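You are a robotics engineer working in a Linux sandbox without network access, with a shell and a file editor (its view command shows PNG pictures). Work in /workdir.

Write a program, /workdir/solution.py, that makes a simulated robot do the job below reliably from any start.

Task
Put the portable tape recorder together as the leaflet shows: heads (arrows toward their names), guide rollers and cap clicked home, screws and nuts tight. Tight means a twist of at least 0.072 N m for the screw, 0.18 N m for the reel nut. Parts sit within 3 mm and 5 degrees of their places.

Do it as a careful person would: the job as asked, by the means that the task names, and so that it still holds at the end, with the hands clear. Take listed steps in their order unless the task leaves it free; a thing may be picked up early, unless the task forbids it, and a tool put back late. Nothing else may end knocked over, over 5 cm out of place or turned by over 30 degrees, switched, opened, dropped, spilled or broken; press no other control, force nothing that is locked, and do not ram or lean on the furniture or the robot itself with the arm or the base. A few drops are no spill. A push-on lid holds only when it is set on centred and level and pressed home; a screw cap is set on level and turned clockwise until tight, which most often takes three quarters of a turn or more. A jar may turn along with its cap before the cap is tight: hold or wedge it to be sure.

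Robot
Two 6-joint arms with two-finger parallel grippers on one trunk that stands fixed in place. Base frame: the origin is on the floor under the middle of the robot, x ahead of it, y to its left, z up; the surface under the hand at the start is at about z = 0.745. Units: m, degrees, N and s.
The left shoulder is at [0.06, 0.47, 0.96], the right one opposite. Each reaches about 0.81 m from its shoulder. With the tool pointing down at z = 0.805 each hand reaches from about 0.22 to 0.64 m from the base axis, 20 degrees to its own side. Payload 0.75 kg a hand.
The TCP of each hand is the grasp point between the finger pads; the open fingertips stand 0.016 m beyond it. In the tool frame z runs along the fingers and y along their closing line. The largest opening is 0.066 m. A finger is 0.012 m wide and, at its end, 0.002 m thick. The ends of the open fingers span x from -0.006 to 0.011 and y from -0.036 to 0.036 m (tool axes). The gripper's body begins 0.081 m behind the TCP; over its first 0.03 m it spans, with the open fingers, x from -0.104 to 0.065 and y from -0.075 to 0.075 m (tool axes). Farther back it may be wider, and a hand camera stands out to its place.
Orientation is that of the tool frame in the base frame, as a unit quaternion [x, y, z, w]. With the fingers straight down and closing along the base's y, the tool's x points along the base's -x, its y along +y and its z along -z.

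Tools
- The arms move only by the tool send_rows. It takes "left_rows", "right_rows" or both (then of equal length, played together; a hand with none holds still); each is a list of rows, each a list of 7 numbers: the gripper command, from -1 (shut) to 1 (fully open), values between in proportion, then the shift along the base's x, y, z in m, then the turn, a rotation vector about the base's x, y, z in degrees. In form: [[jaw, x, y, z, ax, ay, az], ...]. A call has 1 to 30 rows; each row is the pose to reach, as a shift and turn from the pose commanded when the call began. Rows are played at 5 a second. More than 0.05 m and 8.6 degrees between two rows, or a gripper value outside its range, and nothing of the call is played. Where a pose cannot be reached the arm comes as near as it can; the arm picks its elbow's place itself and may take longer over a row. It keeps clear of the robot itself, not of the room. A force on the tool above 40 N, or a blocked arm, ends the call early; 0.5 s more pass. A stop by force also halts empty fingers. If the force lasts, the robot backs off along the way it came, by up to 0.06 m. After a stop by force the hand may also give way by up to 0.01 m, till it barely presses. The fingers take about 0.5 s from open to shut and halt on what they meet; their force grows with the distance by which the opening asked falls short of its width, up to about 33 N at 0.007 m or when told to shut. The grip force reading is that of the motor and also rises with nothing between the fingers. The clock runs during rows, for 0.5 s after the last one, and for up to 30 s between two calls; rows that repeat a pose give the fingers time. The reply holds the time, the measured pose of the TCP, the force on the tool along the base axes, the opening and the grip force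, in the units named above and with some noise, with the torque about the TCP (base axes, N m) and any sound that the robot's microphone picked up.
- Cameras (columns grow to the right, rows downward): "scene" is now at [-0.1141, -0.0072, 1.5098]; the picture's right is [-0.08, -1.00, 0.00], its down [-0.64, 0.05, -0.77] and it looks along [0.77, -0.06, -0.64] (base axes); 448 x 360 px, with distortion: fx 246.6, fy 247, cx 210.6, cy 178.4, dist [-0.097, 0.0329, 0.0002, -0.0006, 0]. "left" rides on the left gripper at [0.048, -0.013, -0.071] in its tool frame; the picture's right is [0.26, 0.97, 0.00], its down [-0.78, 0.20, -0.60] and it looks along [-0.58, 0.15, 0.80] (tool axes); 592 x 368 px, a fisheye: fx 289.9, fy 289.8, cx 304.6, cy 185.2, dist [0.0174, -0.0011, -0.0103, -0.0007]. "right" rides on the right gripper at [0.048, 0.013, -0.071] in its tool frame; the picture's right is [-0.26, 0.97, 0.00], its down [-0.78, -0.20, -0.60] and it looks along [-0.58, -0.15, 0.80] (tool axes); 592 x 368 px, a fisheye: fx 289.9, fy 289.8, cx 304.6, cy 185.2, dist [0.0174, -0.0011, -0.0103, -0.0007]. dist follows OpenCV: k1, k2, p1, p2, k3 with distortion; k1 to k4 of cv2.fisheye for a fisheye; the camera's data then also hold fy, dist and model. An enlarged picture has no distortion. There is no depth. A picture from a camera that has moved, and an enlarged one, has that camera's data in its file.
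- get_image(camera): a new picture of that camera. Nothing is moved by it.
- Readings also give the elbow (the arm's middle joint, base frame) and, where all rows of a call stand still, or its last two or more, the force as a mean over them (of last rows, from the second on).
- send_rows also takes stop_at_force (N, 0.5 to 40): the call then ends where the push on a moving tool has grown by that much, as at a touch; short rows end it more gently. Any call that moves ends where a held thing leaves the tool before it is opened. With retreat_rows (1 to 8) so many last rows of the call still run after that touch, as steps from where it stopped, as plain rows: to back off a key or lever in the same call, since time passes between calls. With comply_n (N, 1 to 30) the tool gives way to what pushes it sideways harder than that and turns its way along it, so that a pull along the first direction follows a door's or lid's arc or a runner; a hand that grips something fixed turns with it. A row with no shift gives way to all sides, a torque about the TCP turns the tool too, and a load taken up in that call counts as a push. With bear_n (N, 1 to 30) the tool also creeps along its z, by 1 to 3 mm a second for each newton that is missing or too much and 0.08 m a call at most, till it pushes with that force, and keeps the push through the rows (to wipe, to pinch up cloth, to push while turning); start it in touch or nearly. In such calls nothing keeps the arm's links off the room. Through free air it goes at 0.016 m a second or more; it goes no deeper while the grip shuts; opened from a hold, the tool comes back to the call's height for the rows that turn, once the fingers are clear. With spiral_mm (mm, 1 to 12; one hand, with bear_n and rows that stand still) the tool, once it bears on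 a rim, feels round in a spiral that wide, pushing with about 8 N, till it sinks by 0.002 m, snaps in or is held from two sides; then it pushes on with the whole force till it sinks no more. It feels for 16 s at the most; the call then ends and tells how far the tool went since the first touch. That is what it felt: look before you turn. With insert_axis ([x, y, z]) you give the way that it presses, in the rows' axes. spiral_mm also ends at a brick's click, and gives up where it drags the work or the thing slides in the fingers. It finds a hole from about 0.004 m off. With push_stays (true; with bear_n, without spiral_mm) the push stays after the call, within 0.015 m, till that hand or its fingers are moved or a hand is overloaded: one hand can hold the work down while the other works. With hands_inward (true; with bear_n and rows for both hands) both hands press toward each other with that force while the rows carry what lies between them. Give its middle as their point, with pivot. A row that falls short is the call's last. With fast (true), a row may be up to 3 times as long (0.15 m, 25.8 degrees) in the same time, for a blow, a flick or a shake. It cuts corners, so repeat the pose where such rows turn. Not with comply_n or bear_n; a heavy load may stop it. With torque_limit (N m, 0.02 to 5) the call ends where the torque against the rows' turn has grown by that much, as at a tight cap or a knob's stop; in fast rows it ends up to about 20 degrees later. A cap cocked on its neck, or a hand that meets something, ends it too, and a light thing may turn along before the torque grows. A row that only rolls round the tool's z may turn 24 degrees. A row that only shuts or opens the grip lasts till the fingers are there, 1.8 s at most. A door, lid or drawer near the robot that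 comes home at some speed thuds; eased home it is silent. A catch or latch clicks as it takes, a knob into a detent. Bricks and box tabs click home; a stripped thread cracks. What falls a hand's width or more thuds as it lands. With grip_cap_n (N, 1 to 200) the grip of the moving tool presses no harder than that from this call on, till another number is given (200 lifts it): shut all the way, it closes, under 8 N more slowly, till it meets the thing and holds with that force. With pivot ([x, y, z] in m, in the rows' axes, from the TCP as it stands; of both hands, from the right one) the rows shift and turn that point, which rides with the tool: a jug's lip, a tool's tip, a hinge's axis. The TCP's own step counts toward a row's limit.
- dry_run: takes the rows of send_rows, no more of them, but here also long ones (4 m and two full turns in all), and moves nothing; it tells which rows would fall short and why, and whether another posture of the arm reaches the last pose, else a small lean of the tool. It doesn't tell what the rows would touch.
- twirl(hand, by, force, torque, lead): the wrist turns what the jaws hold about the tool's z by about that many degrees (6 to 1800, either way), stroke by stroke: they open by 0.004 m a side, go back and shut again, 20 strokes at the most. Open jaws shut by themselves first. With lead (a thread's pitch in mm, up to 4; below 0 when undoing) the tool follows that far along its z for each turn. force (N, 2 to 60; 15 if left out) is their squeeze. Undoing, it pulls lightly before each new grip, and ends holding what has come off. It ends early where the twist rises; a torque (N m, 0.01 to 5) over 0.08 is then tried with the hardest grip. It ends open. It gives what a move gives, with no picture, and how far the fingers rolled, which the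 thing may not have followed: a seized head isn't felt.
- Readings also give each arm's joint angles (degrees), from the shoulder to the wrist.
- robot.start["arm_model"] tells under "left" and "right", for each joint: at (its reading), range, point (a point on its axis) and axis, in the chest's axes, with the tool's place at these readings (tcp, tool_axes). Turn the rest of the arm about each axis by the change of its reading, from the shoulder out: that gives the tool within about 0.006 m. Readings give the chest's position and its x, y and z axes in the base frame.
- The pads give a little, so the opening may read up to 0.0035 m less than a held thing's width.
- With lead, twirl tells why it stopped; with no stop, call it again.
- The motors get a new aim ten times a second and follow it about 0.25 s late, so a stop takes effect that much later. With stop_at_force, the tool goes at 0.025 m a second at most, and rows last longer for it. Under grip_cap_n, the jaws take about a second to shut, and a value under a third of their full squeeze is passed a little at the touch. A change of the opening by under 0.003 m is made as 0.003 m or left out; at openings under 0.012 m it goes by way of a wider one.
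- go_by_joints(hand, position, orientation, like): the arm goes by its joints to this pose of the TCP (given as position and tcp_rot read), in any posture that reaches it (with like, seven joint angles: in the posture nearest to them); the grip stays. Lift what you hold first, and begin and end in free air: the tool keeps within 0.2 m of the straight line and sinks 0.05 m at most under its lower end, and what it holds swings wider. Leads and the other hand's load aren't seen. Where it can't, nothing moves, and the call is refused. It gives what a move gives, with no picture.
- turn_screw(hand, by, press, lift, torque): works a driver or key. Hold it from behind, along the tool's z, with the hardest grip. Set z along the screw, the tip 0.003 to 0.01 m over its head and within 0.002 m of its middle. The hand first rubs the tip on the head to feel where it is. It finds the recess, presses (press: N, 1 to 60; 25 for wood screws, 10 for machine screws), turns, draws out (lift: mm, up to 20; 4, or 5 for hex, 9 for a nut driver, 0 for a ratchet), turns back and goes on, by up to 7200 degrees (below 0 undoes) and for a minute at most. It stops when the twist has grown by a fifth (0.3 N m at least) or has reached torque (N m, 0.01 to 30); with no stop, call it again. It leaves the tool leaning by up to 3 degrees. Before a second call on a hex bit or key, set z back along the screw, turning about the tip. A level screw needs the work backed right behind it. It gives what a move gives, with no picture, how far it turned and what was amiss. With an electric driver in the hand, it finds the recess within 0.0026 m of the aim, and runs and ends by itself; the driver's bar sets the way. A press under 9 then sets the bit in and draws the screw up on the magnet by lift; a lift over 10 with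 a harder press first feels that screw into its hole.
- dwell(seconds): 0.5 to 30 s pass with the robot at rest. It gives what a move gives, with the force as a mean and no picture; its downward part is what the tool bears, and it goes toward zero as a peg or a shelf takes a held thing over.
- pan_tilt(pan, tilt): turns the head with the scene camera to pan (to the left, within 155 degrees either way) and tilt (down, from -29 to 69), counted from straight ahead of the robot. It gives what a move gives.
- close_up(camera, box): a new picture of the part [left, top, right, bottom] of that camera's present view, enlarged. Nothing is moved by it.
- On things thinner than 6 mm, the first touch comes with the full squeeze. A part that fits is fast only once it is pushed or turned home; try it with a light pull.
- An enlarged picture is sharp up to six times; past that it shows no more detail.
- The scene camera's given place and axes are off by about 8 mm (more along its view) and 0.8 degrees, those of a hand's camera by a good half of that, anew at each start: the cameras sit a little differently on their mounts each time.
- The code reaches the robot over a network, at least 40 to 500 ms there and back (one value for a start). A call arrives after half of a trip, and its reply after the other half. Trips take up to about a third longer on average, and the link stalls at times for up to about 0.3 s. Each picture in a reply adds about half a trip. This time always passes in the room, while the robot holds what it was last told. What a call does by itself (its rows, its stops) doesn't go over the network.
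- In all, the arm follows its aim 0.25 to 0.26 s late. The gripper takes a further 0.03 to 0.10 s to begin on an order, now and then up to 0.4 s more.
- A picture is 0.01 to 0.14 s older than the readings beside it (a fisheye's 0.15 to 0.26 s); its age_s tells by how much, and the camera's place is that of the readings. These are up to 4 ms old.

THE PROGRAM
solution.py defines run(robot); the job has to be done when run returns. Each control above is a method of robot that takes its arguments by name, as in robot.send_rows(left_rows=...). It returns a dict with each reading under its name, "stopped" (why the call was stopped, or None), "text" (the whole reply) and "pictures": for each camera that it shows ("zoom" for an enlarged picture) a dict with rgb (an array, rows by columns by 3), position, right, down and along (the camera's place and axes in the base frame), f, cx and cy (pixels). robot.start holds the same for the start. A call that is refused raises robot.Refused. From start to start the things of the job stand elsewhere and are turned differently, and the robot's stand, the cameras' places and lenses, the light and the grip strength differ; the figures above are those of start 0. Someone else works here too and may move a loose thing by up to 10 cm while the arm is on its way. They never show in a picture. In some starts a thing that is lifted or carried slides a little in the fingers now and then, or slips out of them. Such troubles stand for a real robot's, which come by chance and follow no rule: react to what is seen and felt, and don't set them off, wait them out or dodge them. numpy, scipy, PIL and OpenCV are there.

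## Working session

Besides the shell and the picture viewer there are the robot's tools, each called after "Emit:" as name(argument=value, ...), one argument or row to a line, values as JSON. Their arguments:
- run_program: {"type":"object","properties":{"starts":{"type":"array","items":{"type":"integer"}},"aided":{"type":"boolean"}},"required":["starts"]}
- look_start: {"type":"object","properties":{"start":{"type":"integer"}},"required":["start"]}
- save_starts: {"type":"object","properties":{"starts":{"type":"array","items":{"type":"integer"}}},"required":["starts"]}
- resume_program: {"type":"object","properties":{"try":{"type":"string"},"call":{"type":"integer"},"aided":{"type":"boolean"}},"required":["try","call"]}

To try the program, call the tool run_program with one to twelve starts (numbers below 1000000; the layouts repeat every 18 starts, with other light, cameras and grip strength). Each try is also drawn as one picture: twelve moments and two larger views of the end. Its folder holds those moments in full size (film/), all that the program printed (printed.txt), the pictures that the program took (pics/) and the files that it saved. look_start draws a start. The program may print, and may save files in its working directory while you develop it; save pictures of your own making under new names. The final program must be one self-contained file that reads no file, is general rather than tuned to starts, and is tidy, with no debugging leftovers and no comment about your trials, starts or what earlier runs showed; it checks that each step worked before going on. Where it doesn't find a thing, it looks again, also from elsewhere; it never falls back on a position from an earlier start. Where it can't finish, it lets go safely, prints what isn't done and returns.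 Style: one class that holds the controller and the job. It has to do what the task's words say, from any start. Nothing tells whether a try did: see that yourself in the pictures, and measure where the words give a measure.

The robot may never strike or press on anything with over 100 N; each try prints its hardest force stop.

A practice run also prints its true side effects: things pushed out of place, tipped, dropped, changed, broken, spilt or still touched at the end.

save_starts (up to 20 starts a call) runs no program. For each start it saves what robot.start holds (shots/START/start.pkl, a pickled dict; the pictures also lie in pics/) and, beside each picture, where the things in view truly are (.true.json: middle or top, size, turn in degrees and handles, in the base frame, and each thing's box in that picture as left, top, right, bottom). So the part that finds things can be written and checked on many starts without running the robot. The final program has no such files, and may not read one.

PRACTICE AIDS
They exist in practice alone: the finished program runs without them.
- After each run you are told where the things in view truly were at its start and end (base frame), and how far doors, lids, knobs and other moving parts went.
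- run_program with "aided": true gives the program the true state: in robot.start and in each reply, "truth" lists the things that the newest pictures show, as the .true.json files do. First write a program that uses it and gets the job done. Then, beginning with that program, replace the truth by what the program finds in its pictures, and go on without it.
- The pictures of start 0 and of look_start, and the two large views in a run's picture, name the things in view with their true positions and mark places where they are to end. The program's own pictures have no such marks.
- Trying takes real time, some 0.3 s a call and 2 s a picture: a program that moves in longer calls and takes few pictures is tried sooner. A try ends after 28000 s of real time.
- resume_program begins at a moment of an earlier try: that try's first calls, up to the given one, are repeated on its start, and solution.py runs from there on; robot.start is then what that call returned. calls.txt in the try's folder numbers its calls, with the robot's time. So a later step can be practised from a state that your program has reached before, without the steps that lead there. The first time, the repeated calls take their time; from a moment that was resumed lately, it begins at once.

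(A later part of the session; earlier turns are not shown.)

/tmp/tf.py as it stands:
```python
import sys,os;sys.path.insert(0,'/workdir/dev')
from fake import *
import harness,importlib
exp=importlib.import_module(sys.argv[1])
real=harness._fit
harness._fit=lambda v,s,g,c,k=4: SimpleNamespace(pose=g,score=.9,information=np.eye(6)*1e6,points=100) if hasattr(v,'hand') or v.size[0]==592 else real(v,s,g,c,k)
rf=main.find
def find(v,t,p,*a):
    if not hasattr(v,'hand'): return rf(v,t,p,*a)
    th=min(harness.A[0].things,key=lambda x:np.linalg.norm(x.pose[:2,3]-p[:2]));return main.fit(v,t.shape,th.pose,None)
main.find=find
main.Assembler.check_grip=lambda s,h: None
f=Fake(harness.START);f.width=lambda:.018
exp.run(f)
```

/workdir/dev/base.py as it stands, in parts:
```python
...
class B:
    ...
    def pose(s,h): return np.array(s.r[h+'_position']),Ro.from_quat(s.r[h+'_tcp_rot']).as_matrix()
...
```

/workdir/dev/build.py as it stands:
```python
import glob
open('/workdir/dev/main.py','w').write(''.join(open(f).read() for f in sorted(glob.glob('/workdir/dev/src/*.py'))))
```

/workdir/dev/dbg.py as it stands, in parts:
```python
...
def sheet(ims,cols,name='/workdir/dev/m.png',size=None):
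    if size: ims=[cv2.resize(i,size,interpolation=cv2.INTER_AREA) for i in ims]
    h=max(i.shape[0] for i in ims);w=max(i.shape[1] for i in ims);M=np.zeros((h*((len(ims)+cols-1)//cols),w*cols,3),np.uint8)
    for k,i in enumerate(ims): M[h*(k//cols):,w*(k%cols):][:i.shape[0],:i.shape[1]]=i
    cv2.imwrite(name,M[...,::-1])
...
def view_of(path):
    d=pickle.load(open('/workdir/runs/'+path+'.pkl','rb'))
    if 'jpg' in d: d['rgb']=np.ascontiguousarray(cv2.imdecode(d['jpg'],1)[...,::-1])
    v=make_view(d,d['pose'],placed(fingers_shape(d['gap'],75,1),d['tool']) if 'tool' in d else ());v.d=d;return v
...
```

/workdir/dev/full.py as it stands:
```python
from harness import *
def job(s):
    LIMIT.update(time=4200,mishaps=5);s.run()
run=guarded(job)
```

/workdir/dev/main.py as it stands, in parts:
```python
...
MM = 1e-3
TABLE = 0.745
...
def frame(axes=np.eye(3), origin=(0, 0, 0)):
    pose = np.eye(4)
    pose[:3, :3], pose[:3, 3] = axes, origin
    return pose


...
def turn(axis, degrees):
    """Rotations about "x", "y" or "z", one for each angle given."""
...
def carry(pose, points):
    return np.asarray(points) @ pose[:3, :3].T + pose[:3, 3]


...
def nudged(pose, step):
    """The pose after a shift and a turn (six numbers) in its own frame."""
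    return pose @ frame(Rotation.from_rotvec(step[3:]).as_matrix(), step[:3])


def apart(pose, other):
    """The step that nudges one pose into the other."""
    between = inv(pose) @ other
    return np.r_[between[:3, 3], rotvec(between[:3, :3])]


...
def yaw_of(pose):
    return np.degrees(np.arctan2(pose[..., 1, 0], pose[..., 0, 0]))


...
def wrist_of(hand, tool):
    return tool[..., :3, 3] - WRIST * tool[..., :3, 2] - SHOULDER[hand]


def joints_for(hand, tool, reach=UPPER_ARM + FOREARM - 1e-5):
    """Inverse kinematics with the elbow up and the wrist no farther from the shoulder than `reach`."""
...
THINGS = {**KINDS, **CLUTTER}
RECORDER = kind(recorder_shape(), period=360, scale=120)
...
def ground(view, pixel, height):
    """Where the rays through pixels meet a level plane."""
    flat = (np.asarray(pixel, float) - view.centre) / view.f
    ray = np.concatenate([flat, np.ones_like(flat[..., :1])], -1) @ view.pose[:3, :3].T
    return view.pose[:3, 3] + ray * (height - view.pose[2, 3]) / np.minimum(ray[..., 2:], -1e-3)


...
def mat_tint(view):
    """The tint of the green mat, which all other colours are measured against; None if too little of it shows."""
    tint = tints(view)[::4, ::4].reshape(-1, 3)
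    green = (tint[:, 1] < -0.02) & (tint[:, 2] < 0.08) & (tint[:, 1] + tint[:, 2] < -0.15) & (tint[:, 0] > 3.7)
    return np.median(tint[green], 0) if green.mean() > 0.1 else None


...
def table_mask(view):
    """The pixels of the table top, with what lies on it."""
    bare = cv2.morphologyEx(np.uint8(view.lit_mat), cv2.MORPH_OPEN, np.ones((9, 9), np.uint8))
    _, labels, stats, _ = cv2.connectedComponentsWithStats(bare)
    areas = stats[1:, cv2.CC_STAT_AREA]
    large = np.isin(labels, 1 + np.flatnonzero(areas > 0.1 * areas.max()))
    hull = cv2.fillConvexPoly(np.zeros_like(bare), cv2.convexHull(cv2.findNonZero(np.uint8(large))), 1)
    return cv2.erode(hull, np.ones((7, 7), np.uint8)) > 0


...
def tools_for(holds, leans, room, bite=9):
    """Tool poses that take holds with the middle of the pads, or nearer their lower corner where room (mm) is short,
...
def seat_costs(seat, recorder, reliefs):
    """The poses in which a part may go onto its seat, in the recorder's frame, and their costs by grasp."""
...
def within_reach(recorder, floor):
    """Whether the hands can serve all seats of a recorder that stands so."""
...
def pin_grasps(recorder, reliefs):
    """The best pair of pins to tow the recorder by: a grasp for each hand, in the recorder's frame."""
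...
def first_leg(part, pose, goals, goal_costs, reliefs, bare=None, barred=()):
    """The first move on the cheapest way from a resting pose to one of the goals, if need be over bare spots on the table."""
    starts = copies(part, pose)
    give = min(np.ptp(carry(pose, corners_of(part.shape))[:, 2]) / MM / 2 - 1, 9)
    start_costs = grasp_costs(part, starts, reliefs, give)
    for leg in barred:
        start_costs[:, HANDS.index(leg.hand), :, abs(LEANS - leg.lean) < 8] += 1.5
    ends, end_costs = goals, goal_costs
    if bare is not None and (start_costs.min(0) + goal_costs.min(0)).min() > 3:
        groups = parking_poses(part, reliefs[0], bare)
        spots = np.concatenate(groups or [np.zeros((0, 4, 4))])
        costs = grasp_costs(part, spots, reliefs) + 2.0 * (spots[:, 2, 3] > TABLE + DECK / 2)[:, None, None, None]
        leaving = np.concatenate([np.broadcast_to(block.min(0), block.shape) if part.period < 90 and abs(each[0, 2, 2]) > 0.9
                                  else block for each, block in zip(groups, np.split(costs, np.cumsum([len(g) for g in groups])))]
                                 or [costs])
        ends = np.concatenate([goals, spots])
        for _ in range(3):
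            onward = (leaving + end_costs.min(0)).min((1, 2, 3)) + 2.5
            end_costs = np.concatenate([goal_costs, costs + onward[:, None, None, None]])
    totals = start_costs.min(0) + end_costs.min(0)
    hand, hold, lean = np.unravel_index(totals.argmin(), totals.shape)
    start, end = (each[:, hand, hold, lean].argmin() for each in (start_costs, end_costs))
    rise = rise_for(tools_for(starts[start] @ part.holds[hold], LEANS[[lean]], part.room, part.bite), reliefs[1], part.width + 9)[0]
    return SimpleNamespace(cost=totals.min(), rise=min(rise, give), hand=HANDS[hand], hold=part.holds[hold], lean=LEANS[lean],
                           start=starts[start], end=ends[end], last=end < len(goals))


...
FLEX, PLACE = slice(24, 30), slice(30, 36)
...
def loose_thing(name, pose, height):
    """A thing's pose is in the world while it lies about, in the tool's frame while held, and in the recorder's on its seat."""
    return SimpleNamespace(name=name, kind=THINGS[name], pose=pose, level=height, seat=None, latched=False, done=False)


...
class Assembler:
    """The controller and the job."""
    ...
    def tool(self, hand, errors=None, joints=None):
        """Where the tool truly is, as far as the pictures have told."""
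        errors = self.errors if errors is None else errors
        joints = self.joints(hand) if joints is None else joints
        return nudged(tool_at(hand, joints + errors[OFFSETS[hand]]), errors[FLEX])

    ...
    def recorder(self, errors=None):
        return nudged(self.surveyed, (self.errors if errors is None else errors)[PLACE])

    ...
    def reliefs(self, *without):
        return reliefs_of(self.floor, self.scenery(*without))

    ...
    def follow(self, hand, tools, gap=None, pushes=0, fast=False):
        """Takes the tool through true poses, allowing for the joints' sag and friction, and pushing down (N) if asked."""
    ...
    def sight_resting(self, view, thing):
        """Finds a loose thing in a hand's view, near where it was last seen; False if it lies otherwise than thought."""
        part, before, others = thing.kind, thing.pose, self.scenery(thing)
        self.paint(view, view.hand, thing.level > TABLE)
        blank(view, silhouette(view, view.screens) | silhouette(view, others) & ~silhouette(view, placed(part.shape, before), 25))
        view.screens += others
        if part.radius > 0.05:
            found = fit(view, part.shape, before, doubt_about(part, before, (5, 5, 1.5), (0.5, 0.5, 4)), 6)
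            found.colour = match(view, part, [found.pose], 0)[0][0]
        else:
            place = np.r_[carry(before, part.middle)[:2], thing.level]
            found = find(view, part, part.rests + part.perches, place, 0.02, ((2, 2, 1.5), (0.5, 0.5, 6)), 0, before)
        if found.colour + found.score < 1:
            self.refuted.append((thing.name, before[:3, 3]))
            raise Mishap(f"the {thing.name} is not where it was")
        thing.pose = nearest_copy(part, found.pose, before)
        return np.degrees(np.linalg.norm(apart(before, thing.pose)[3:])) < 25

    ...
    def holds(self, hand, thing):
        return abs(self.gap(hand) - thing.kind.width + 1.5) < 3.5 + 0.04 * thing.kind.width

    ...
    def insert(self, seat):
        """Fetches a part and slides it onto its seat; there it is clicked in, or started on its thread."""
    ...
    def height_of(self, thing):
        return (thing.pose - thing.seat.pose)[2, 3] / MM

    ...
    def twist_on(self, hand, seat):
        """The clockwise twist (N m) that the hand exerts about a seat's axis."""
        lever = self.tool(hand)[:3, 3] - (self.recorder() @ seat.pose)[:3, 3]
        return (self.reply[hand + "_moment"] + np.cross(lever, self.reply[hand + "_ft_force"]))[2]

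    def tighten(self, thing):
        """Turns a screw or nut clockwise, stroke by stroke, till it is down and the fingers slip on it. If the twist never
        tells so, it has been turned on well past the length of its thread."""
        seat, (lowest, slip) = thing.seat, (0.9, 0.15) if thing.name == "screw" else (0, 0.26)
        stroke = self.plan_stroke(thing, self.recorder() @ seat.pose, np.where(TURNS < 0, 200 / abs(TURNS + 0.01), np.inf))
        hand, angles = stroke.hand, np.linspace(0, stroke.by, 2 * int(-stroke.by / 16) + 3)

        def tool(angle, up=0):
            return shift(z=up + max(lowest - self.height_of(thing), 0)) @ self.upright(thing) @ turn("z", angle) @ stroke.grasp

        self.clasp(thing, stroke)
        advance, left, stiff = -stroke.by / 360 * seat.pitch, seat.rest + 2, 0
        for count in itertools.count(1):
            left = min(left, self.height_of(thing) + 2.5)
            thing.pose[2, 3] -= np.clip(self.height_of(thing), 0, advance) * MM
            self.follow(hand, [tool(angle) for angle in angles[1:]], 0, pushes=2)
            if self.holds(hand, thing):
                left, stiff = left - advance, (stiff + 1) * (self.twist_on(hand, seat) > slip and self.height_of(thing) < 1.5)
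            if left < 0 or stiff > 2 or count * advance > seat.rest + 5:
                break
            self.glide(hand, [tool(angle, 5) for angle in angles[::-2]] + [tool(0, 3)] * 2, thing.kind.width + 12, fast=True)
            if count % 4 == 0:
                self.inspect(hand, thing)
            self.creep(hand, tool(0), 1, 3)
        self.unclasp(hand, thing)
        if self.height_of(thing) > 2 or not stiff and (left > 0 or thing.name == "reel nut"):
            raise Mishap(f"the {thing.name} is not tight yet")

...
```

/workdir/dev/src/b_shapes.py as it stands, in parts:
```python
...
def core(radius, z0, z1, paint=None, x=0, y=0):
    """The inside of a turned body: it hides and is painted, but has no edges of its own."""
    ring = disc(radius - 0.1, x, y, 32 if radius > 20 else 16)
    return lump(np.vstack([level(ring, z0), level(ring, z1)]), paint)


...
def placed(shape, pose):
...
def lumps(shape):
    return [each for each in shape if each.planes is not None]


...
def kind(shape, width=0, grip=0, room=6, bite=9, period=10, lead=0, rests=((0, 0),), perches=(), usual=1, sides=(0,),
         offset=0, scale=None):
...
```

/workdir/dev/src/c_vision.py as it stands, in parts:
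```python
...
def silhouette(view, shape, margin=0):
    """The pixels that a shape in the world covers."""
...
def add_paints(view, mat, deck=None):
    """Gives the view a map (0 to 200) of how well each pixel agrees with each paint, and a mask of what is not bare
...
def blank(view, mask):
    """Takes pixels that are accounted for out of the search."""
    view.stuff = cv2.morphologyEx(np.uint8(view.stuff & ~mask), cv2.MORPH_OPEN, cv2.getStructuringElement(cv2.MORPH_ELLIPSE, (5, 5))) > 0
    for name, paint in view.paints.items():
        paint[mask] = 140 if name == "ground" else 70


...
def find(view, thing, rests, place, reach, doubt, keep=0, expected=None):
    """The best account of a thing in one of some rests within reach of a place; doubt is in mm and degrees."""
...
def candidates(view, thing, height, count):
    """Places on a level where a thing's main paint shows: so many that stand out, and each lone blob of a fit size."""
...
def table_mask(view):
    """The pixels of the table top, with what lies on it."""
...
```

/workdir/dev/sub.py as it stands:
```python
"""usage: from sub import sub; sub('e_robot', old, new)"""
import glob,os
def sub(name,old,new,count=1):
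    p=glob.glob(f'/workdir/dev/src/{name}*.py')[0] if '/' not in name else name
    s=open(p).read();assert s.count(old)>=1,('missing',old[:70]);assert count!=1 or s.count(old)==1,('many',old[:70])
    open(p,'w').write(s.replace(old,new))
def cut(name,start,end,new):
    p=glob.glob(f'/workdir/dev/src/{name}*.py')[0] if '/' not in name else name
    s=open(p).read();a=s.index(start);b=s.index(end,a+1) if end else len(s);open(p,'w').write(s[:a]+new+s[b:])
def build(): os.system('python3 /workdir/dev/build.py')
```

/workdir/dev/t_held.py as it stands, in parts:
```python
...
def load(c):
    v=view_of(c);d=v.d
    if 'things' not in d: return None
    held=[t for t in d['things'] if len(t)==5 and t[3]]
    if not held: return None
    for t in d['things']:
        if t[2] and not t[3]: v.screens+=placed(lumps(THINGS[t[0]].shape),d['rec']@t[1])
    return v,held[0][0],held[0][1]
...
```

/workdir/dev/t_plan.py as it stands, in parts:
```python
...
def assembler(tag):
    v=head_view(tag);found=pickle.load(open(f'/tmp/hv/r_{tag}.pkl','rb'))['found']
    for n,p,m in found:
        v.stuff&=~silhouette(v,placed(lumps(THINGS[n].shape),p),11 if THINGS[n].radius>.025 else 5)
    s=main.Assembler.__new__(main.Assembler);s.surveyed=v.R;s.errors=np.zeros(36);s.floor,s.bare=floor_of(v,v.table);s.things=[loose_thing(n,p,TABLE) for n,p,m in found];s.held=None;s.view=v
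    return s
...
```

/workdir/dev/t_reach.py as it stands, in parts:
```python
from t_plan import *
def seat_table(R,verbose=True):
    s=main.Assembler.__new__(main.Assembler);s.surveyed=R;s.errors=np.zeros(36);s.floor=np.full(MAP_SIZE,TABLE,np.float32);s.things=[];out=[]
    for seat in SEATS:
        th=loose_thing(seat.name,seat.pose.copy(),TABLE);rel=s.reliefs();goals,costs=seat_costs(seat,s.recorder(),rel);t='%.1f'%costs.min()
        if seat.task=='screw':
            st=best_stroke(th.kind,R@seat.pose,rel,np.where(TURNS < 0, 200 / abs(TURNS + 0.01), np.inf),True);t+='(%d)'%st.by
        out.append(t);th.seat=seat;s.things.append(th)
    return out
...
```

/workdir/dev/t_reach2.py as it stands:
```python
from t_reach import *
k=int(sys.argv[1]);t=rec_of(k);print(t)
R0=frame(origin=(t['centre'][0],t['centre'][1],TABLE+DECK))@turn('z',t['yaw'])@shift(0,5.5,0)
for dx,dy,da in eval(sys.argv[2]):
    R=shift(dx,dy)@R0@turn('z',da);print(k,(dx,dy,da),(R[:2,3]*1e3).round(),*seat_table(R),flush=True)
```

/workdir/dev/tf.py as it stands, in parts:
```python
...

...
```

View /tmp/m.png

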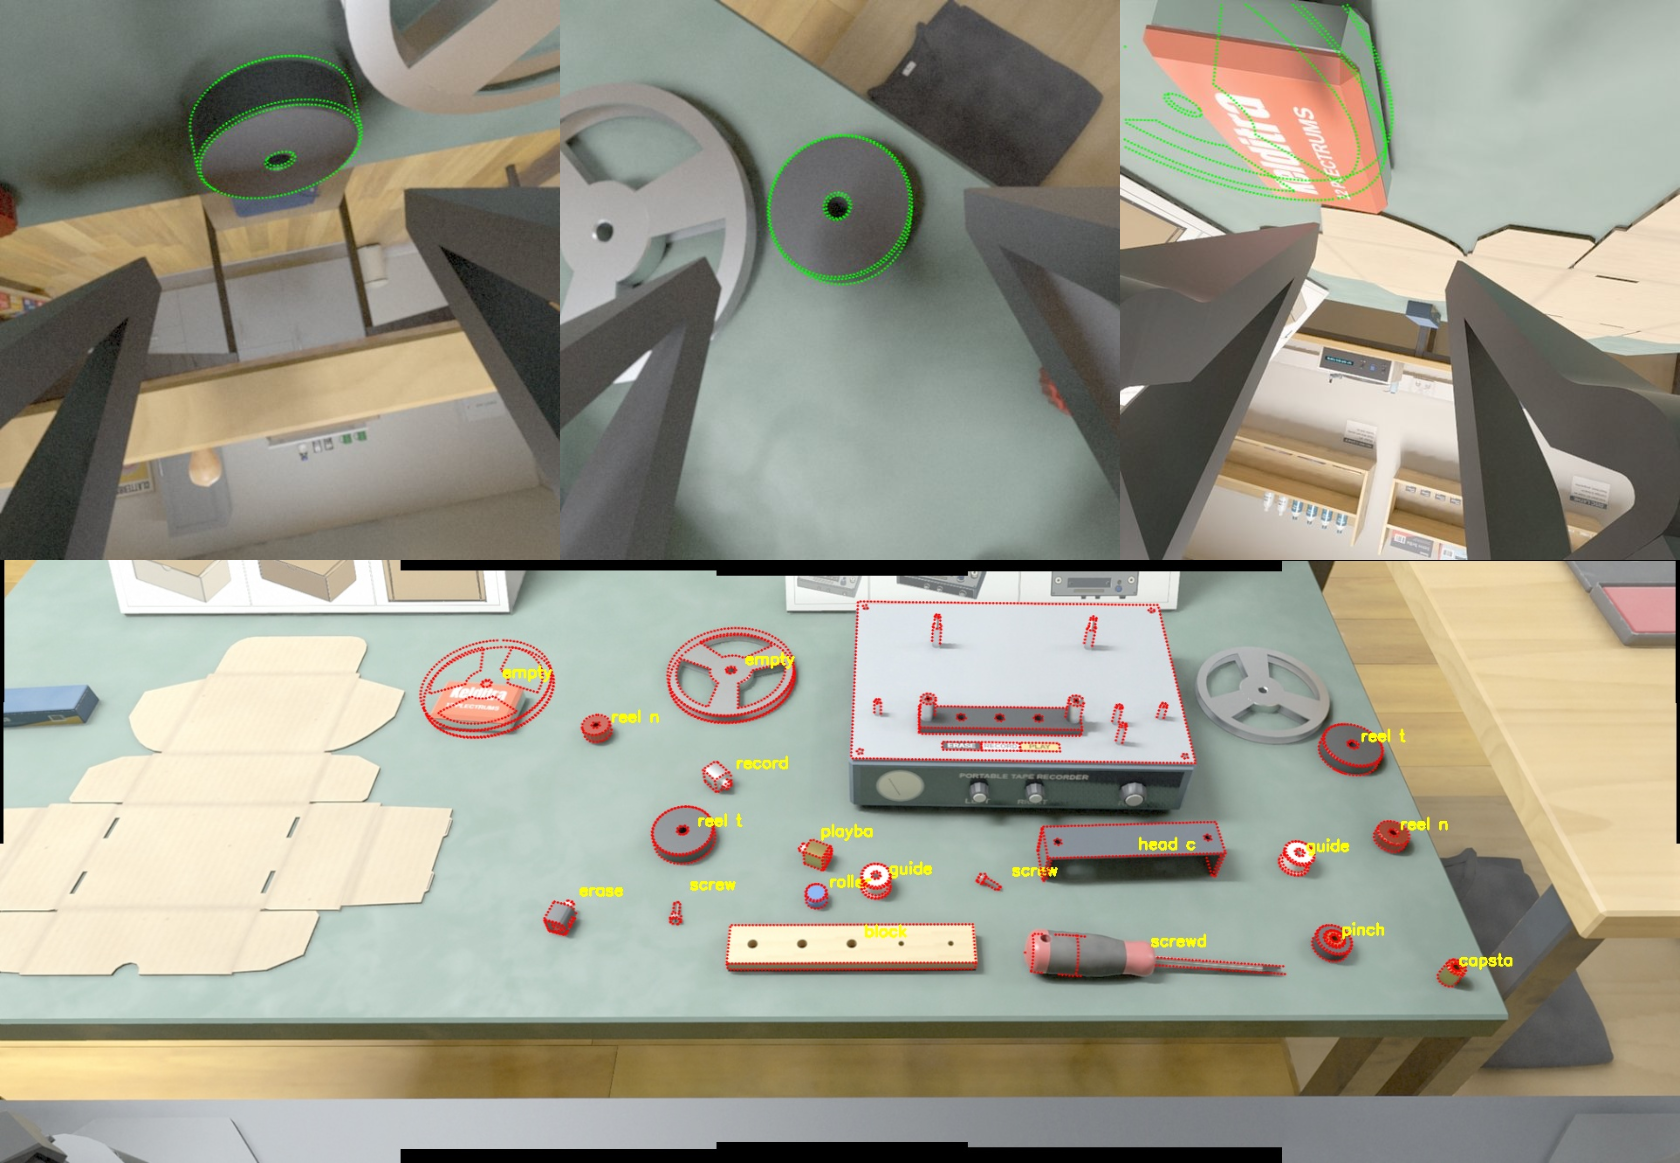

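```bash
cd /workdir/dev; sed -n '1,/^def stencils/p' src/c_vision.py | sed -n '/^def mat_tint/,$p' | head -90; cat > /tmp/t3.py <<'E'
import sys;sys.path.insert(0,'/workdir/dev')
from dbg import *
v=view_of('028_start72/v011');d=v.d
st=pickle.load(open(sorted(glob.glob('/workdir/runs/028_start72/state*.pkl'))[0],'rb'))
add_paints(v,d['mats']['scene'],None);v.table=table_mask(v);blank(v,~v.table);v.pose=d['err']@v.pose
R=nudged(st['surveyed'],st['errors'][PLACE]);blank(v,silhouette(v,placed(lumps(RECORDER.shape),R),3))
th=THINGS['empty reel']
for p in candidates(v,th,TABLE,4):
    r=find(v,th,th.rests,p,0.8*th.radius,((2,2,1),(.4,.4,6)));print((p*1e3).round(),(r.pose[:3,3]*1e3).round(),r.colour,r.score)
cv2.imwrite('/tmp/m.png',np.vstack([np.uint8(v.stuff)*255,np.uint8(np.clip(v.paints['steel'],0,255))]))
E
python3 /tmp/t3.py
```

```text
def mat_tint(view):
    """The tint of the green mat, which all other colours are measured against; None if too little of it shows."""
    tint = tints(view)[::4, ::4].reshape(-1, 3)
    green = (tint[:, 1] < -0.02) & (tint[:, 2] < 0.08) & (tint[:, 1] + tint[:, 2] < -0.15) & (tint[:, 0] > 3.7)
    return np.median(tint[green], 0) if green.mean() > 0.1 else None


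def silhouette(view, shape, margin=0):
    """The pixels that a shape in the world covers."""
    mask = np.zeros(view.size[::-1], np.uint8)
    for body in lumps(shape):
        points = carry(inv(view.pose), body.points)
        if points[:, 2].max() > 0.01:
            points[:, 2] = points[:, 2].clip(0.01)
            cv2.fillConvexPoly(mask, cv2.convexHull(np.int32(project(view, points))), 1)
    return cv2.dilate(mask, np.ones((2 * margin + 1,) * 2, np.uint8)) > 0


def add_paints(view, mat, deck=None):
    """Gives the view a map (0 to 200) of how well each pixel agrees with each paint, and a mask of what is not bare
    ground. The ground is the mat and, where a mask of it is given, the deck."""
    tint = tints(view) - mat.astype(np.float32)
    near = np.float32((np.hypot(tint[..., 1], tint[..., 2]) < 0.07) & (abs(tint[..., 0]) < 0.6))[..., None]
    small = cv2.GaussianBlur(cv2.resize(np.dstack([tint * near, near]), None, fx=1 / 8, fy=1 / 8, interpolation=cv2.INTER_AREA), (0, 0), 6)
    tint -= cv2.resize(small[..., :3] / (small[..., 3:] + 0.03), tuple(view.size))
    light, red, blue = np.moveaxis(tint, 2, 0)
    green = np.exp(-(np.hypot(red, blue) / 0.08) ** 2)
    bare = np.minimum(green, sigmoid((0.35 - light) / 0.08) * sigmoid((light + 1.1) / 0.1))
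    if deck is not None and deck.any():
        away = (tint[deck] - np.median(tint[deck], 0)) / (0.2, 0.06, 0.06)
        bare[deck] = green[deck] = np.exp(-(away ** 2).sum(1))
    rough = sigmoid((cv2.GaussianBlur(abs(light - cv2.GaussianBlur(light, (0, 0), 2)), (0, 0), 1.5) - 0.05) / 0.01)
    grey = np.exp(-(np.hypot(red - 0.15, blue - 0.17) / 0.22) ** 4) * (1 - bare)
    dim, bright = sigmoid((-0.3 - light) / 0.12), sigmoid((light - 0.3) / 0.1)
    yellow = sigmoid((red - blue - 0.3) / 0.06) * sigmoid((-blue - 0.4 * red + 0.05) / 0.06)
    mirror = np.maximum(0.15 + 0.5 * (1 - bare), 0.7 * rough)
    glare = sigmoid((view.rgb[..., 1].astype(np.float32) - 225) / 8)
    paints = {
        "ground": green, "gap": np.maximum(green, 0.5), "white": grey * (0.5 - 0.3 * dim + 0.5 * bright), "deck": grey * (1 - dim),
        "dark": np.maximum(grey * (0.45 + 0.55 * dim) * (1 - 0.7 * bright), 0.6 * dim * green),
        "steel": np.maximum(grey, mirror), "silver": np.maximum(grey * (1 - 0.5 * dim), mirror + 0.15 * green),
        "gold": np.maximum.reduce([yellow, 0.5 * grey * bright, 0.9 * glare]), "red": sigmoid((red - 0.45) / 0.07) * (1 - yellow),
        "blue": sigmoid((blue - red - 0.45) / 0.08), "slate": np.exp(-(np.hypot(red - 0.09, blue - 0.19) / 0.11) ** 4)}
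    view.paints = {name: np.uint8(200 * paint) for name, paint in paints.items()}
    view.stuff = cv2.GaussianBlur(bare * (1 - 0.8 * rough), (0, 0), 1.2) < 0.45
    view.lit_mat, view.light, view.white = (green > 0.5) & (light > -0.6), np.float16(light), grey * bright > 0.5


def blank(view, mask):
    """Takes pixels that are accounted for out of the search."""
    view.stuff = cv2.morphologyEx(np.uint8(view.stuff & ~mask), cv2.MORPH_OPEN, cv2.getStructuringElement(cv2.MORPH_ELLIPSE, (5, 5))) > 0
    for name, paint in view.paints.items():
        paint[mask] = 140 if name == "ground" else 70


def stencils(view, shape, pose, corner, zoom, size):
[788. 633. 745.] [764. 677. 746.] 0.5712369680404663 0.12441464109277024
[655. 160. 745.] [658. 164. 745.] 0.8258805274963379 0.7455958595943039
[612. 408. 745.] [640. 406. 745.] 0.6897501349449158 0.1538913128183126
[614. 833. 745.] [636. 817. 745.] 0.6781668066978455 0.09828956566517975
[454. 188. 745.] [484. 164. 745.] 0.7117753028869629 0.08770002874501856
[ 437. -202.  745.] [ 420. -148.  744.] 0.6434304118156433 0.12296763023129663
[338.  37. 745.] [339.  77. 745.] 0.6642199754714966 0.1592913062298477
[ 327. -180.  745.] [ 340. -165.  745.] 0.6853258609771729 0.16904717701582406
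[831. 479. 745.] [761. 424. 746.] 0.6769523620605469 0.08866664609794458
```

View /tmp/m.png

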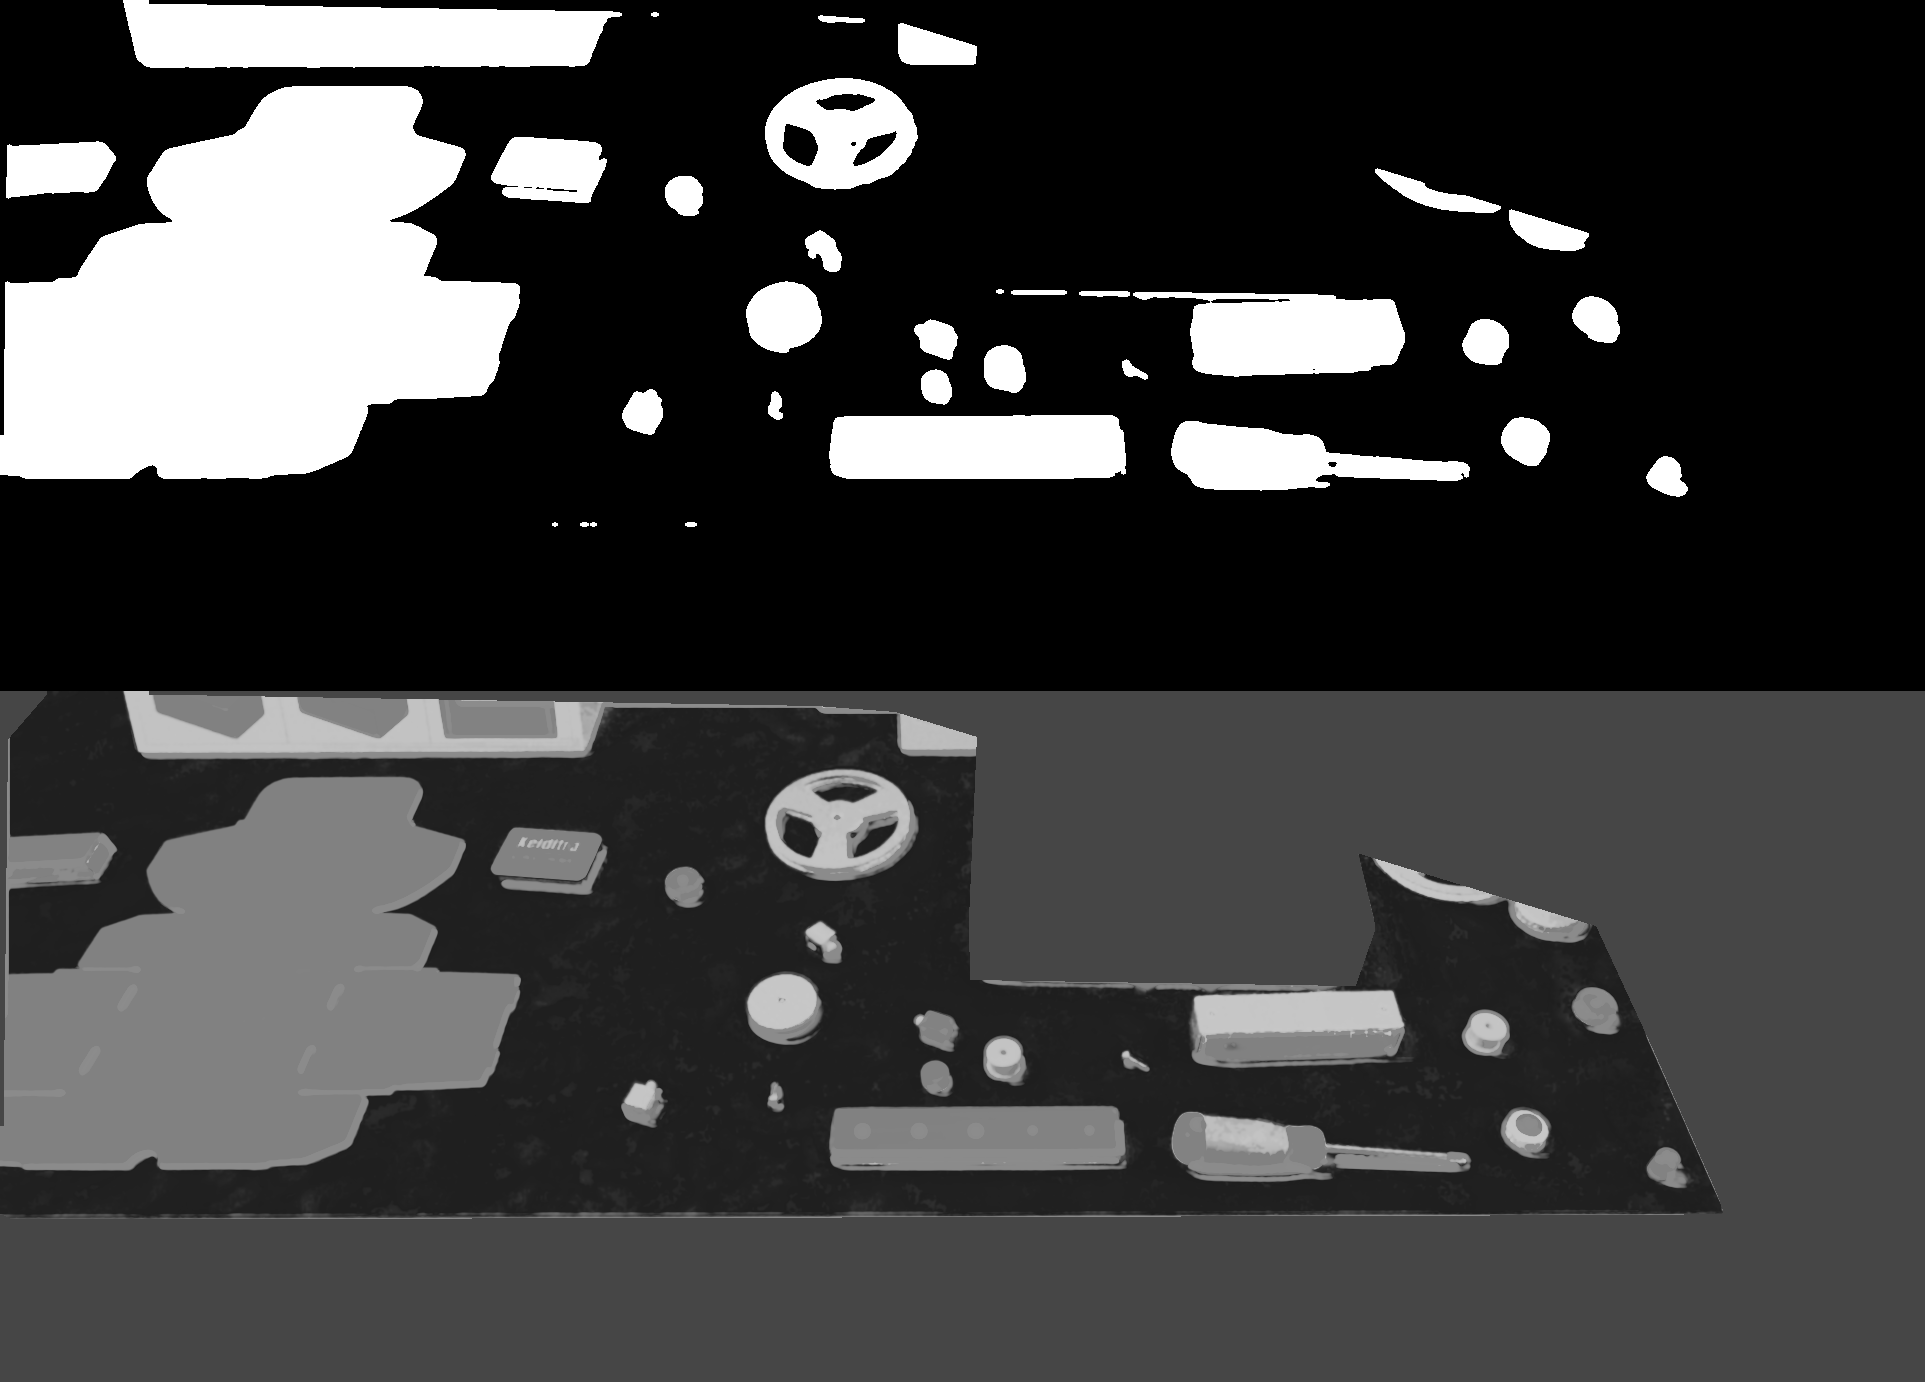

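```bash
cd /workdir/runs; grep -H ' rest .* NO ' 02[3-8]_*/log.txt | cut -c1-150; echo; grep -H ' rest .* \(True\|False\) ' 02[3-8]_*/log.txt | sed 's/\(.*\) \(True\|False\) \([0-9.-]*\) \([0-9.-]*\) moved\(.*\)/\3 \4 \2 \1 \5/' | awk '{print $1+$2,$0}' | sort -n | head -14 | cut -c1-170; grep -c '' /dev/null; grep -h ' rest .* \(True\|False\) ' 02[3-8]_*/log.txt | wc -l; sed -n '/^def ground/,/^$/p' ../dev/src/c_vision.py
```

```text
026_start14/log.txt:   104   rest erase head NO 0.42 0.12 moved [36.5 -8.6 -0.2] at [352.  166.1 753.7] tilt 89.99
026_start3/log.txt:   106   rest erase head NO 0.42 0.05 moved [11.3 33.3  0.2] at [465.  349.2 754.2] tilt 90.01
026_start5/log.txt:   408   rest erase head NO 0.49 0.3 moved [-3.5 -6.   1.1] at [455.9  -6.3 823.5] tilt 90.0
027_start137/log.txt:   238   rest reel nut NO 0.29 0.0 moved [17.9 21.8  6.1] at [429.6 227.5 758. ] tilt 90.0
027_start75/log.txt:   158   rest erase head NO 0.5 0.42 moved [ 12.  -45.9   0.3] at [362.  -65.9 754.3] tilt 89.99
027_start86/log.txt:   124   rest erase head NO 0.38 0.09 moved [31.1 -7.   0.6] at [347.3 167.2 754.6] tilt 90.0
028_start28/log.txt:   105   rest pinch roller NO 0.39 0.05 moved [ 25.1 -10.3   5.3] at [489.3 -48.5 758. ] tilt 90.0
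028_start40/log.txt:   155   rest erase head NO 0.41 0.0 moved [  4.3 -25.6  -0. ] at [464.2   7.4 754. ] tilt 90.0
028_start72/log.txt:   110   rest reel table NO 0.37 0.07 moved [-41.6  25.6   0.4] at [ 453.4 -346.3  751.9] tilt 0.01
028_start72/log.txt:   152   rest reel table NO 0.46 0.46 moved [3.4 0.5 0.5] at [ 557.3 -431.8  752.5] tilt 0.57
028_start72/log.txt:   262   rest empty reel NO 0.41 0.19 moved [ 6.9 -9.2  1.2] at [646.7 397.  751.3] tilt 0.39

1.06 0.51 0.55 False 026_start5/log.txt:   399   rest erase head  [ 6.9 15.8 -1.2] at [459.4  -0.3 822.4] tilt 89.94
1.13 0.69 0.44 False 027_start74/log.txt:   380   rest playback head  [ 3.8 -5.9  4.7] at [ 443.8 -325.9  758.7] tilt 179.87
1.19 0.5 0.69 True 026_start5/log.txt:   179   rest erase head  [-0.69  0.77  0.19] at [514.5 282.1 753.9] tilt 89.96
1.19 0.52 0.67 True 028_start22/log.txt:   489   rest erase head  [0.6 2.5 0.2] at [362.6 154.5 758.3] tilt 179.86
1.19 0.7 0.49 False 027_start87/log.txt:   409   rest playback head  [-3.8 -3.2  0.5] at [258.1 136.5 754. ] tilt 90.14
1.2 0.7 0.5 False 027_start74/log.txt:   395   rest playback head  [ 2.7 -4.5  5.2] at [ 443.9 -325.8  758.7] tilt 179.89
1.22 0.7 0.52 False 027_start87/log.txt:   402   rest playback head  [ 4.1  2.4 -0.5] at [261.9 139.7 753.5] tilt 90.06
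1.22 0.72 0.5 True 028_start46/log.txt:   438   rest erase head  [-0.39  0.24  0.09] at [ 353.6 -135.8  754.1] tilt 89.93
1.23 0.6 0.63 True 028_start72/log.txt:   370   rest reel nut  [2.8 0.6 0.1] at [ 451.6 -436.2  752.3] tilt 0.0
1.24 0.61 0.63 True 028_start40/log.txt:   480   rest erase head  [ 1.2 -0.9 -1.8] at [419.2 303.1 756.3] tilt 179.89
1.24 0.62 0.62 True 027_start80/log.txt:   163   rest erase head  [3.5 1.6 0.6] at [403.5 291.6 758.7] tilt 179.82
1.24 0.72 0.52 True 028_start117/log.txt:   180   rest screw  [ 1.2  1.9 -0. ] at [335.8 231.3 748.9] tilt 81.03
1.27 0.82 0.45 True 027_start80/log.txt:   272   rest record head  [1.5 1.5 0.5] at [342.2 244.6 754.4] tilt 89.96
1.28 0.47 0.81 True 026_start67/log.txt:   114   rest reel table  [-0.26  0.76  0.42] at [ 366.4 -288.7  751.7] tilt 0.21
0
191
def ground(view, pixel, height):
    """Where the rays through pixels meet a level plane."""
    flat = (np.asarray(pixel, float) - view.centre) / view.f
    ray = np.concatenate([flat, np.ones_like(flat[..., :1])], -1) @ view.pose[:3, :3].T
    return view.pose[:3, 3] + ray * (height - view.pose[2, 3]) / np.minimum(ray[..., 2:], -1e-3)
```

```bash
cd /workdir/dev; python3 - <<'E'
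from sub import *
cut('c_vision','''    _, labels, stats, _ = cv2.connectedComponentsWithStats(bare)
    areas = stats[1:''','''    hull = cv2.fillConvexPoly''','''    _, labels, stats, middles = cv2.connectedComponentsWithStats(bare)
    shares = stats[1:, cv2.CC_STAT_AREA] / stats[1:, cv2.CC_STAT_AREA].max()
    corner = ground(view, cv2.findNonZero(np.uint8(np.isin(labels, 1 + np.flatnonzero(shares > 0.1))))[::20, 0], TABLE).min(0)
    within = (ground(view, middles[1:], TABLE) > corner)[:, :2].all(1)
    large = np.isin(labels, 1 + np.flatnonzero(within & (shares > 0.004)))
''')
sub('c_vision','"""The pixels of the table top, with what lies on it."""','"""The pixels of the table top, with what lies on it. Things may cut off small patches of its mat from the rest."""')
sub('e_robot','''        if found.colour + found.score < 1:
''','''        in_place = np.linalg.norm(carry(found.pose, part.middle) - carry(before, part.middle)) < 6 * MM
        if found.colour + found.score < (0.85 if in_place else 1):
''')
cut('f_job','''            self.follow(hand, [tool(angle) for angle in angles[1:]], 0, pushes=2)''','''            if left < 0 or stiff > 2''','''            lost = self.follow(hand, [tool(angle) for angle in angles[1:]], 0, pushes=2)
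            if self.holds(hand, thing):
                left, stiff = left - advance, (stiff + 1) * (self.twist_on(hand, seat) > slip and self.height_of(thing) < 1.5)
            elif lost and self.height_of(thing) < 0.7 and np.degrees(np.linalg.norm(apart(tool(0), self.tool(hand))[3:])) > -stroke.by / 2:
                left, stiff = left - advance / 2, stiff + 0.5
''')
sub('f_job','''        """Turns a screw or nut clockwise, stroke by stroke, till it is down and the fingers slip on it. If the twist never
        tells so, it has been turned on well past the length of its thread."""''','''        """Turns a screw or nut clockwise, stroke by stroke, till it is down and the fingers slip on it or roll off it.
        If they never tell so, it has been turned on well past the length of its thread."""''')
sub('f_job','''        for _ in range(3):
            if within_reach(''','''        for _ in range(5):
            if within_reach(''')
build()
E
cat > /tmp/t4.py <<'E'
import sys;sys.path.insert(0,'/workdir/dev')
from dbg import *
import os
def old(view):
    bare = cv2.morphologyEx(np.uint8(view.lit_mat), cv2.MORPH_OPEN, np.ones((9, 9), np.uint8))
    _, labels, stats, _ = cv2.connectedComponentsWithStats(bare)
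    areas = stats[1:, cv2.CC_STAT_AREA]
    large = np.isin(labels, 1 + np.flatnonzero(areas > 0.1 * areas.max()))
    hull = cv2.fillConvexPoly(np.zeros_like(bare), cv2.convexHull(cv2.findNonZero(np.uint8(large))), 1)
    return cv2.erode(hull, np.ones((7, 7), np.uint8)) > 0
ims=[]
for f in sorted(glob.glob('/workdir/runs/02[678]_*/v*_head.jpg')):
    p=f[len('/workdir/runs/'):-9]
    v=view_of(p);add_paints(v,mat_tint(v),None);a,b=old(v),table_mask(v)
    d=(a^b).sum()
    if d>500:
        print(p,d,(a&~b).sum());im=(np.sqrt(v.rgb/255)*255).astype(np.uint8);im[a^b,0]=255;ims.append(im)
print(len(ims));sheet(ims[:12],3,'/tmp/m.png',(640,235))
E
python3 /tmp/t4.py; for s in 74 87; do grep 'TAKE\|rest \|MISHAP\|END\|=====' ../runs/027_start$s/log.txt | awk '$1>330' | cut -c1-150; done
```

```text
028_start72/v009 85703 0
028_start72/v011 85703 0
2
   347 ===== playback head 2 insert
   347 TAKE playback head right lean -100 cost 5.02 rise 0.0 last False end [ 438.6 -314.8  754. ] 42 90 tilts 10 10 cpu 54.46
   353   rest playback head True 0.8 0.5 moved [ 0.4  1.6 -0.3] at [361.8 -23.5 753.8] tilt 89.96
   374 TAKE playback head right lean -50 cost 1.97 rise 0.0 last True end [459.5 -70.7 822. ] -91 0 tilts 40 50 cpu 55.82
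   380   rest playback head False 0.69 0.44 moved [ 3.8 -5.9  4.7] at [ 443.8 -325.9  758.7] tilt 179.87
   380 TAKE playback head right lean 140 cost 6.59 rise 0.0 last False end [ 434.8 -318.6  753.8] -105 90 tilts 40 50 cpu 57.66
   388   rest playback head False 0.82 0.58 moved [-2.6  4.5 -5.2] at [ 441.2 -321.4  753.5] tilt 90.26
   388 TAKE playback head right lean -50 cost 2.55 rise 0.0 last True end [459.5 -70.7 822. ] -91 0 tilts 40 50 cpu 58.52
   395   rest playback head False 0.7 0.5 moved [ 2.7 -4.5  5.2] at [ 443.9 -325.8  758.7] tilt 179.89
   395 TAKE playback head right lean 140 cost 6.59 rise 0.0 last False end [ 434.8 -318.6  753.8] -105 90 tilts 40 50 cpu 60.21
   402   rest playback head False 0.82 0.63 moved [-2.9  4.3 -5.2] at [ 441.  -321.5  753.6] tilt 89.89
   402 TAKE playback head right lean -50 cost 2.48 rise 0.0 last True end [459.5 -70.7 822. ] -91 0 tilts 40 50 cpu 61.05
   410   rest playback head True 0.72 0.8 moved [1.2 0.4 0.4] at [ 442.2 -321.2  754. ] tilt 90.02
   474 ===== playback head 2 finish
   474 ===== head cover 3 insert
   487   rest head cover True 0.78 0.76 moved [-0.6  1.3 -0.7] at [ 355.1 -176.8  760.8] tilt 0.43
   487 TAKE head cover right lean 15 cost 0.22 rise 0.0 last True end [459.4 -37.  813.9] -91 0 tilts 15 15 cpu 64.65
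   494   rest head cover True 0.67 0.97 moved [ 0.5  2.1 -1.8] at [ 355.6 -174.7  759.1] tilt 0.56
   532 ===== head cover 3 finish
   537 END 4 done; mishaps 0 cpu 66.35 MB 291
   389 ===== record head 1 finish
   389 ===== playback head 2 insert
   389 TAKE playback head left lean 65 cost 6.56 rise 4.41 last False end [375.4 -10.  754. ] -63 90 tilts 25 25 cpu 46.55
   402   rest playback head False 0.7 0.52 moved [ 4.1  2.4 -0.5] at [261.9 139.7 753.5] tilt 90.06
   402 TAKE playback head left lean -100 cost 4.9 rise 0.0 last False end [370.   -4.7 754. ] 27 90 tilts 10 10 cpu 48.25
   409   rest playback head False 0.7 0.49 moved [-3.8 -3.2  0.5] at [258.1 136.5 754. ] tilt 90.14
   409 TAKE playback head left lean 75 cost 6.89 rise 3.72 last False end [375.4 -10.  754. ] -63 90 tilts 15 15 cpu 49.87
   416   rest playback head False 0.67 0.79 moved [6.2 2.7 4.4] at [264.4 139.2 758.4] tilt 115.99
   416 TAKE playback head left lean -115 cost 4.96 rise 0.0 last False end [370.   -4.7 754. ] 27 90 tilts 1 25 cpu 51.52
   424   rest playback head True 0.68 0.67 moved [-0.48 -0.21  0.87] at [263.9 138.9 759.2] tilt 116.02
   456 TAKE playback head right lean -50 cost 2.09 rise 0.0 last True end [477.   59.2 822.1] -90 0 tilts 40 50 cpu 52.92
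   470   rest playback head True 0.83 0.79 moved [ 0.8 -2.2  0.5] at [370.8 -12.2 754.5] tilt 90.06
   527 ===== playback head 2 finish
   527 ===== head cover 3 insert
   539   rest head cover True 0.72 0.83 moved [1.  0.3 1.2] at [356.1 115.6 762.9] tilt 0.47
   539 TAKE head cover left lean 10 cost 0.02 rise 0.0 last True end [476.8  93.  814. ] -90 0 tilts 10 10 cpu 56.16
   550   rest head cover True 0.72 0.92 moved [-0.1  1.5 -0.1] at [356.  117.  762.8] tilt 0.58
   600 END 3 done; mishaps 0 cpu 57.77 MB 310
```

```bash
cd /workdir/dev; sed -i 's/time=4200/time=3500/' full.py; (cd /tmp/fake/start3 && timeout 560 python3 /workdir/dev/tf.py full >/dev/null 2>&1; grep 'CRASH\|END\|MISHAP\|Error' log.txt | cut -c1-200 | tail -8) & (cd /workdir/dev; timeout 500 python3 t_tow.py; timeout 200 python3 t_reach2.py 4 '[(-110,10,5),(-100,10,10),(-110,10,15),(-80,10,5)]'); wait
```

```text
[('block', array([394.,  36., 745.]), 90), ('screwdriver', array([ 372., -206.,  761.]), 88)]
False 0.17769678
[522. -53. 814.] 90.0 False 1.008245192
take head cover right 0.02978396023649895 [ 466. -272.  745.] 0.0
take roller cap right 0.0 [354.   0. 744.] 0.0
take erase head left 0.048329631130268356 [449. 157. 754.] 90.0
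inf [(array([0.62, 0.01, 0.83]), np.float64(139.99999999999997), np.float64(0.6427876096865396)), (array([ 0.58, -0.12,  0.83]), np.float64(139.99999999999997), np.float64(0.6427876096865396))] 4.1396775759999995
11* 15* 16* 2 2 2 4* inf 1 0 0 0 0 0 1 0 0
{'name': 'portable tape recorder', 'centre': [0.644, -0.066, 0.798], 'size': [0.3, 0.221, 0.106], 'yaw': 75.0, 'tilt': 0, 'foot_top_z': [0.745, 0.85], 'box': [132, 185, 286, 316]}
4 (-110, 10, 5) [529. -55.] 0.4 1.1 2.1 0.6 0.1(-120) 1.3(-80) 1.6 inf 1.3 0.0 0.4 0.0 0.1 0.0 0.0 0.0(-240) 0.2(-110)
4 (-100, 10, 10) [539. -55.] 0.6 1.2 2.2 1.1 0.2(-100) 1.3(-70) 1.6 5.3 1.2 0.0 0.4 0.0 0.1 0.0 0.1 0.0(-240) 0.2(-100)
4 (-110, 10, 15) [529. -55.] 0.6 1.0 1.6 1.4 0.2(-100) 1.3(-70) 1.3 4.2 0.8 0.0 0.2 0.0 0.1 0.0 0.0 0.0(-240) 0.1(-110)
4 (-80, 10, 5) [559. -55.] 0.7 1.8 4.3 1.1 0.2(-100) 2.0(-60) 2.3 inf 2.3 0.0 0.8 0.0 0.2 0.0 0.1 0.0(-240) 0.3(-90)
  1264 END 17 done; mishaps 0 cpu 89.04 MB 251
```

```bash
cd /workdir/dev; cat > /tmp/t5.py <<'E'
import sys;sys.path.insert(0,'/workdir/dev')
from t_reach import *
def best(R,i):
    s=main.Assembler.__new__(main.Assembler);s.surveyed=R;s.errors=np.zeros(36);s.floor=np.full(MAP_SIZE,TABLE,np.float32);s.things=[]
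    for seat in SEATS[:i]:
        th=loose_thing(seat.name,seat.pose.copy(),TABLE);th.seat=seat;s.things.append(th)
    goals,c=seat_costs(SEATS[i],R,s.reliefs());g,h,ho,l=np.unravel_index(c.argmin(),c.shape);p=KINDS[SEATS[i].name]
    T=tools_for(R@goals[g]@p.holds[ho],LEANS[l],p.room,p.bite)
    return '%.1f %s yaw %d lean %d'%(c.min(),HANDS[h],yaw_of(goals[g]@p.holds[ho]),LEANS[l]),np.degrees(joints_for(HANDS[h],T)).round(),round(np.linalg.norm(wrist_of(HANDS[h],T)),3)
fr=main.finger_rings
for x,y,a in ((529,-55,80),(522,-53,90),(500,-50,90),(500,-50,80),(480,-50,80)):
  R=frame(origin=(x/1e3,y/1e3,TABLE+DECK))@turn('z',a)
  for shut in (10,0):
    main.finger_rings=lambda g,s,z,margin=0,shutting=0: fr(g,s,z,margin,shut)
    print(x,y,a,shut,*best(R,7))
main.finger_rings=fr
s=assembler('a04')
for pp in ([(kind(core(3.9, 0, 23.5), 7.8, g, r, b), 72, 42)] for g,r,b in ((13,7,9),(16,12,14),(16,10,12),(16,9,11),(18,12,12),(15,11,11),(13,10,10))):
    main.PIN_PAIRS=pp;print(pp[0][0].room,pp[0][0].bite,pin_grasps(s.recorder(),s.reliefs()).cost)
E
python3 /tmp/t5.py
```

```text
529 -55 80 10 inf left yaw 0 lean -140 [ -29.  102.   12. -142.   97.  -60.] 0.734
529 -55 80 0 2.5 left yaw -120 lean 45 [-39.  60.  46.  -2.  29.   3.] 0.578
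522 -53 90 10 inf left yaw 0 lean -140 [ -29.  104.   12. -146.   93.  -52.] 0.691
522 -53 90 0 2.6 left yaw -120 lean 40 [-41.  55.  53.  13.  33. -19.] 0.567
500 -50 90 10 3.0 left yaw -130 lean 25 [-40.  62.  33.  -0.  59.   0.] 0.595
500 -50 90 0 2.2 left yaw -120 lean 35 [-42.  53.  55.  11.  38. -19.] 0.563
500 -50 80 10 inf left yaw 0 lean -140 [ -30.  103.   12. -142.   97.  -59.] 0.708
500 -50 80 0 2.2 left yaw -120 lean 45 [-40.  53.  60.   0.  22.  -0.] 0.552
480 -50 80 10 inf left yaw 0 lean -140 [ -31.  104.   12. -143.   97.  -58.] 0.693
480 -50 80 0 2.0 left yaw -120 lean 35 [-41.  54.  53.   1.  38.  -2.] 0.566
7 9 inf
12 14 inf
10 12 inf
9 11 inf
12 12 inf
11 11 inf
10 10 inf
```

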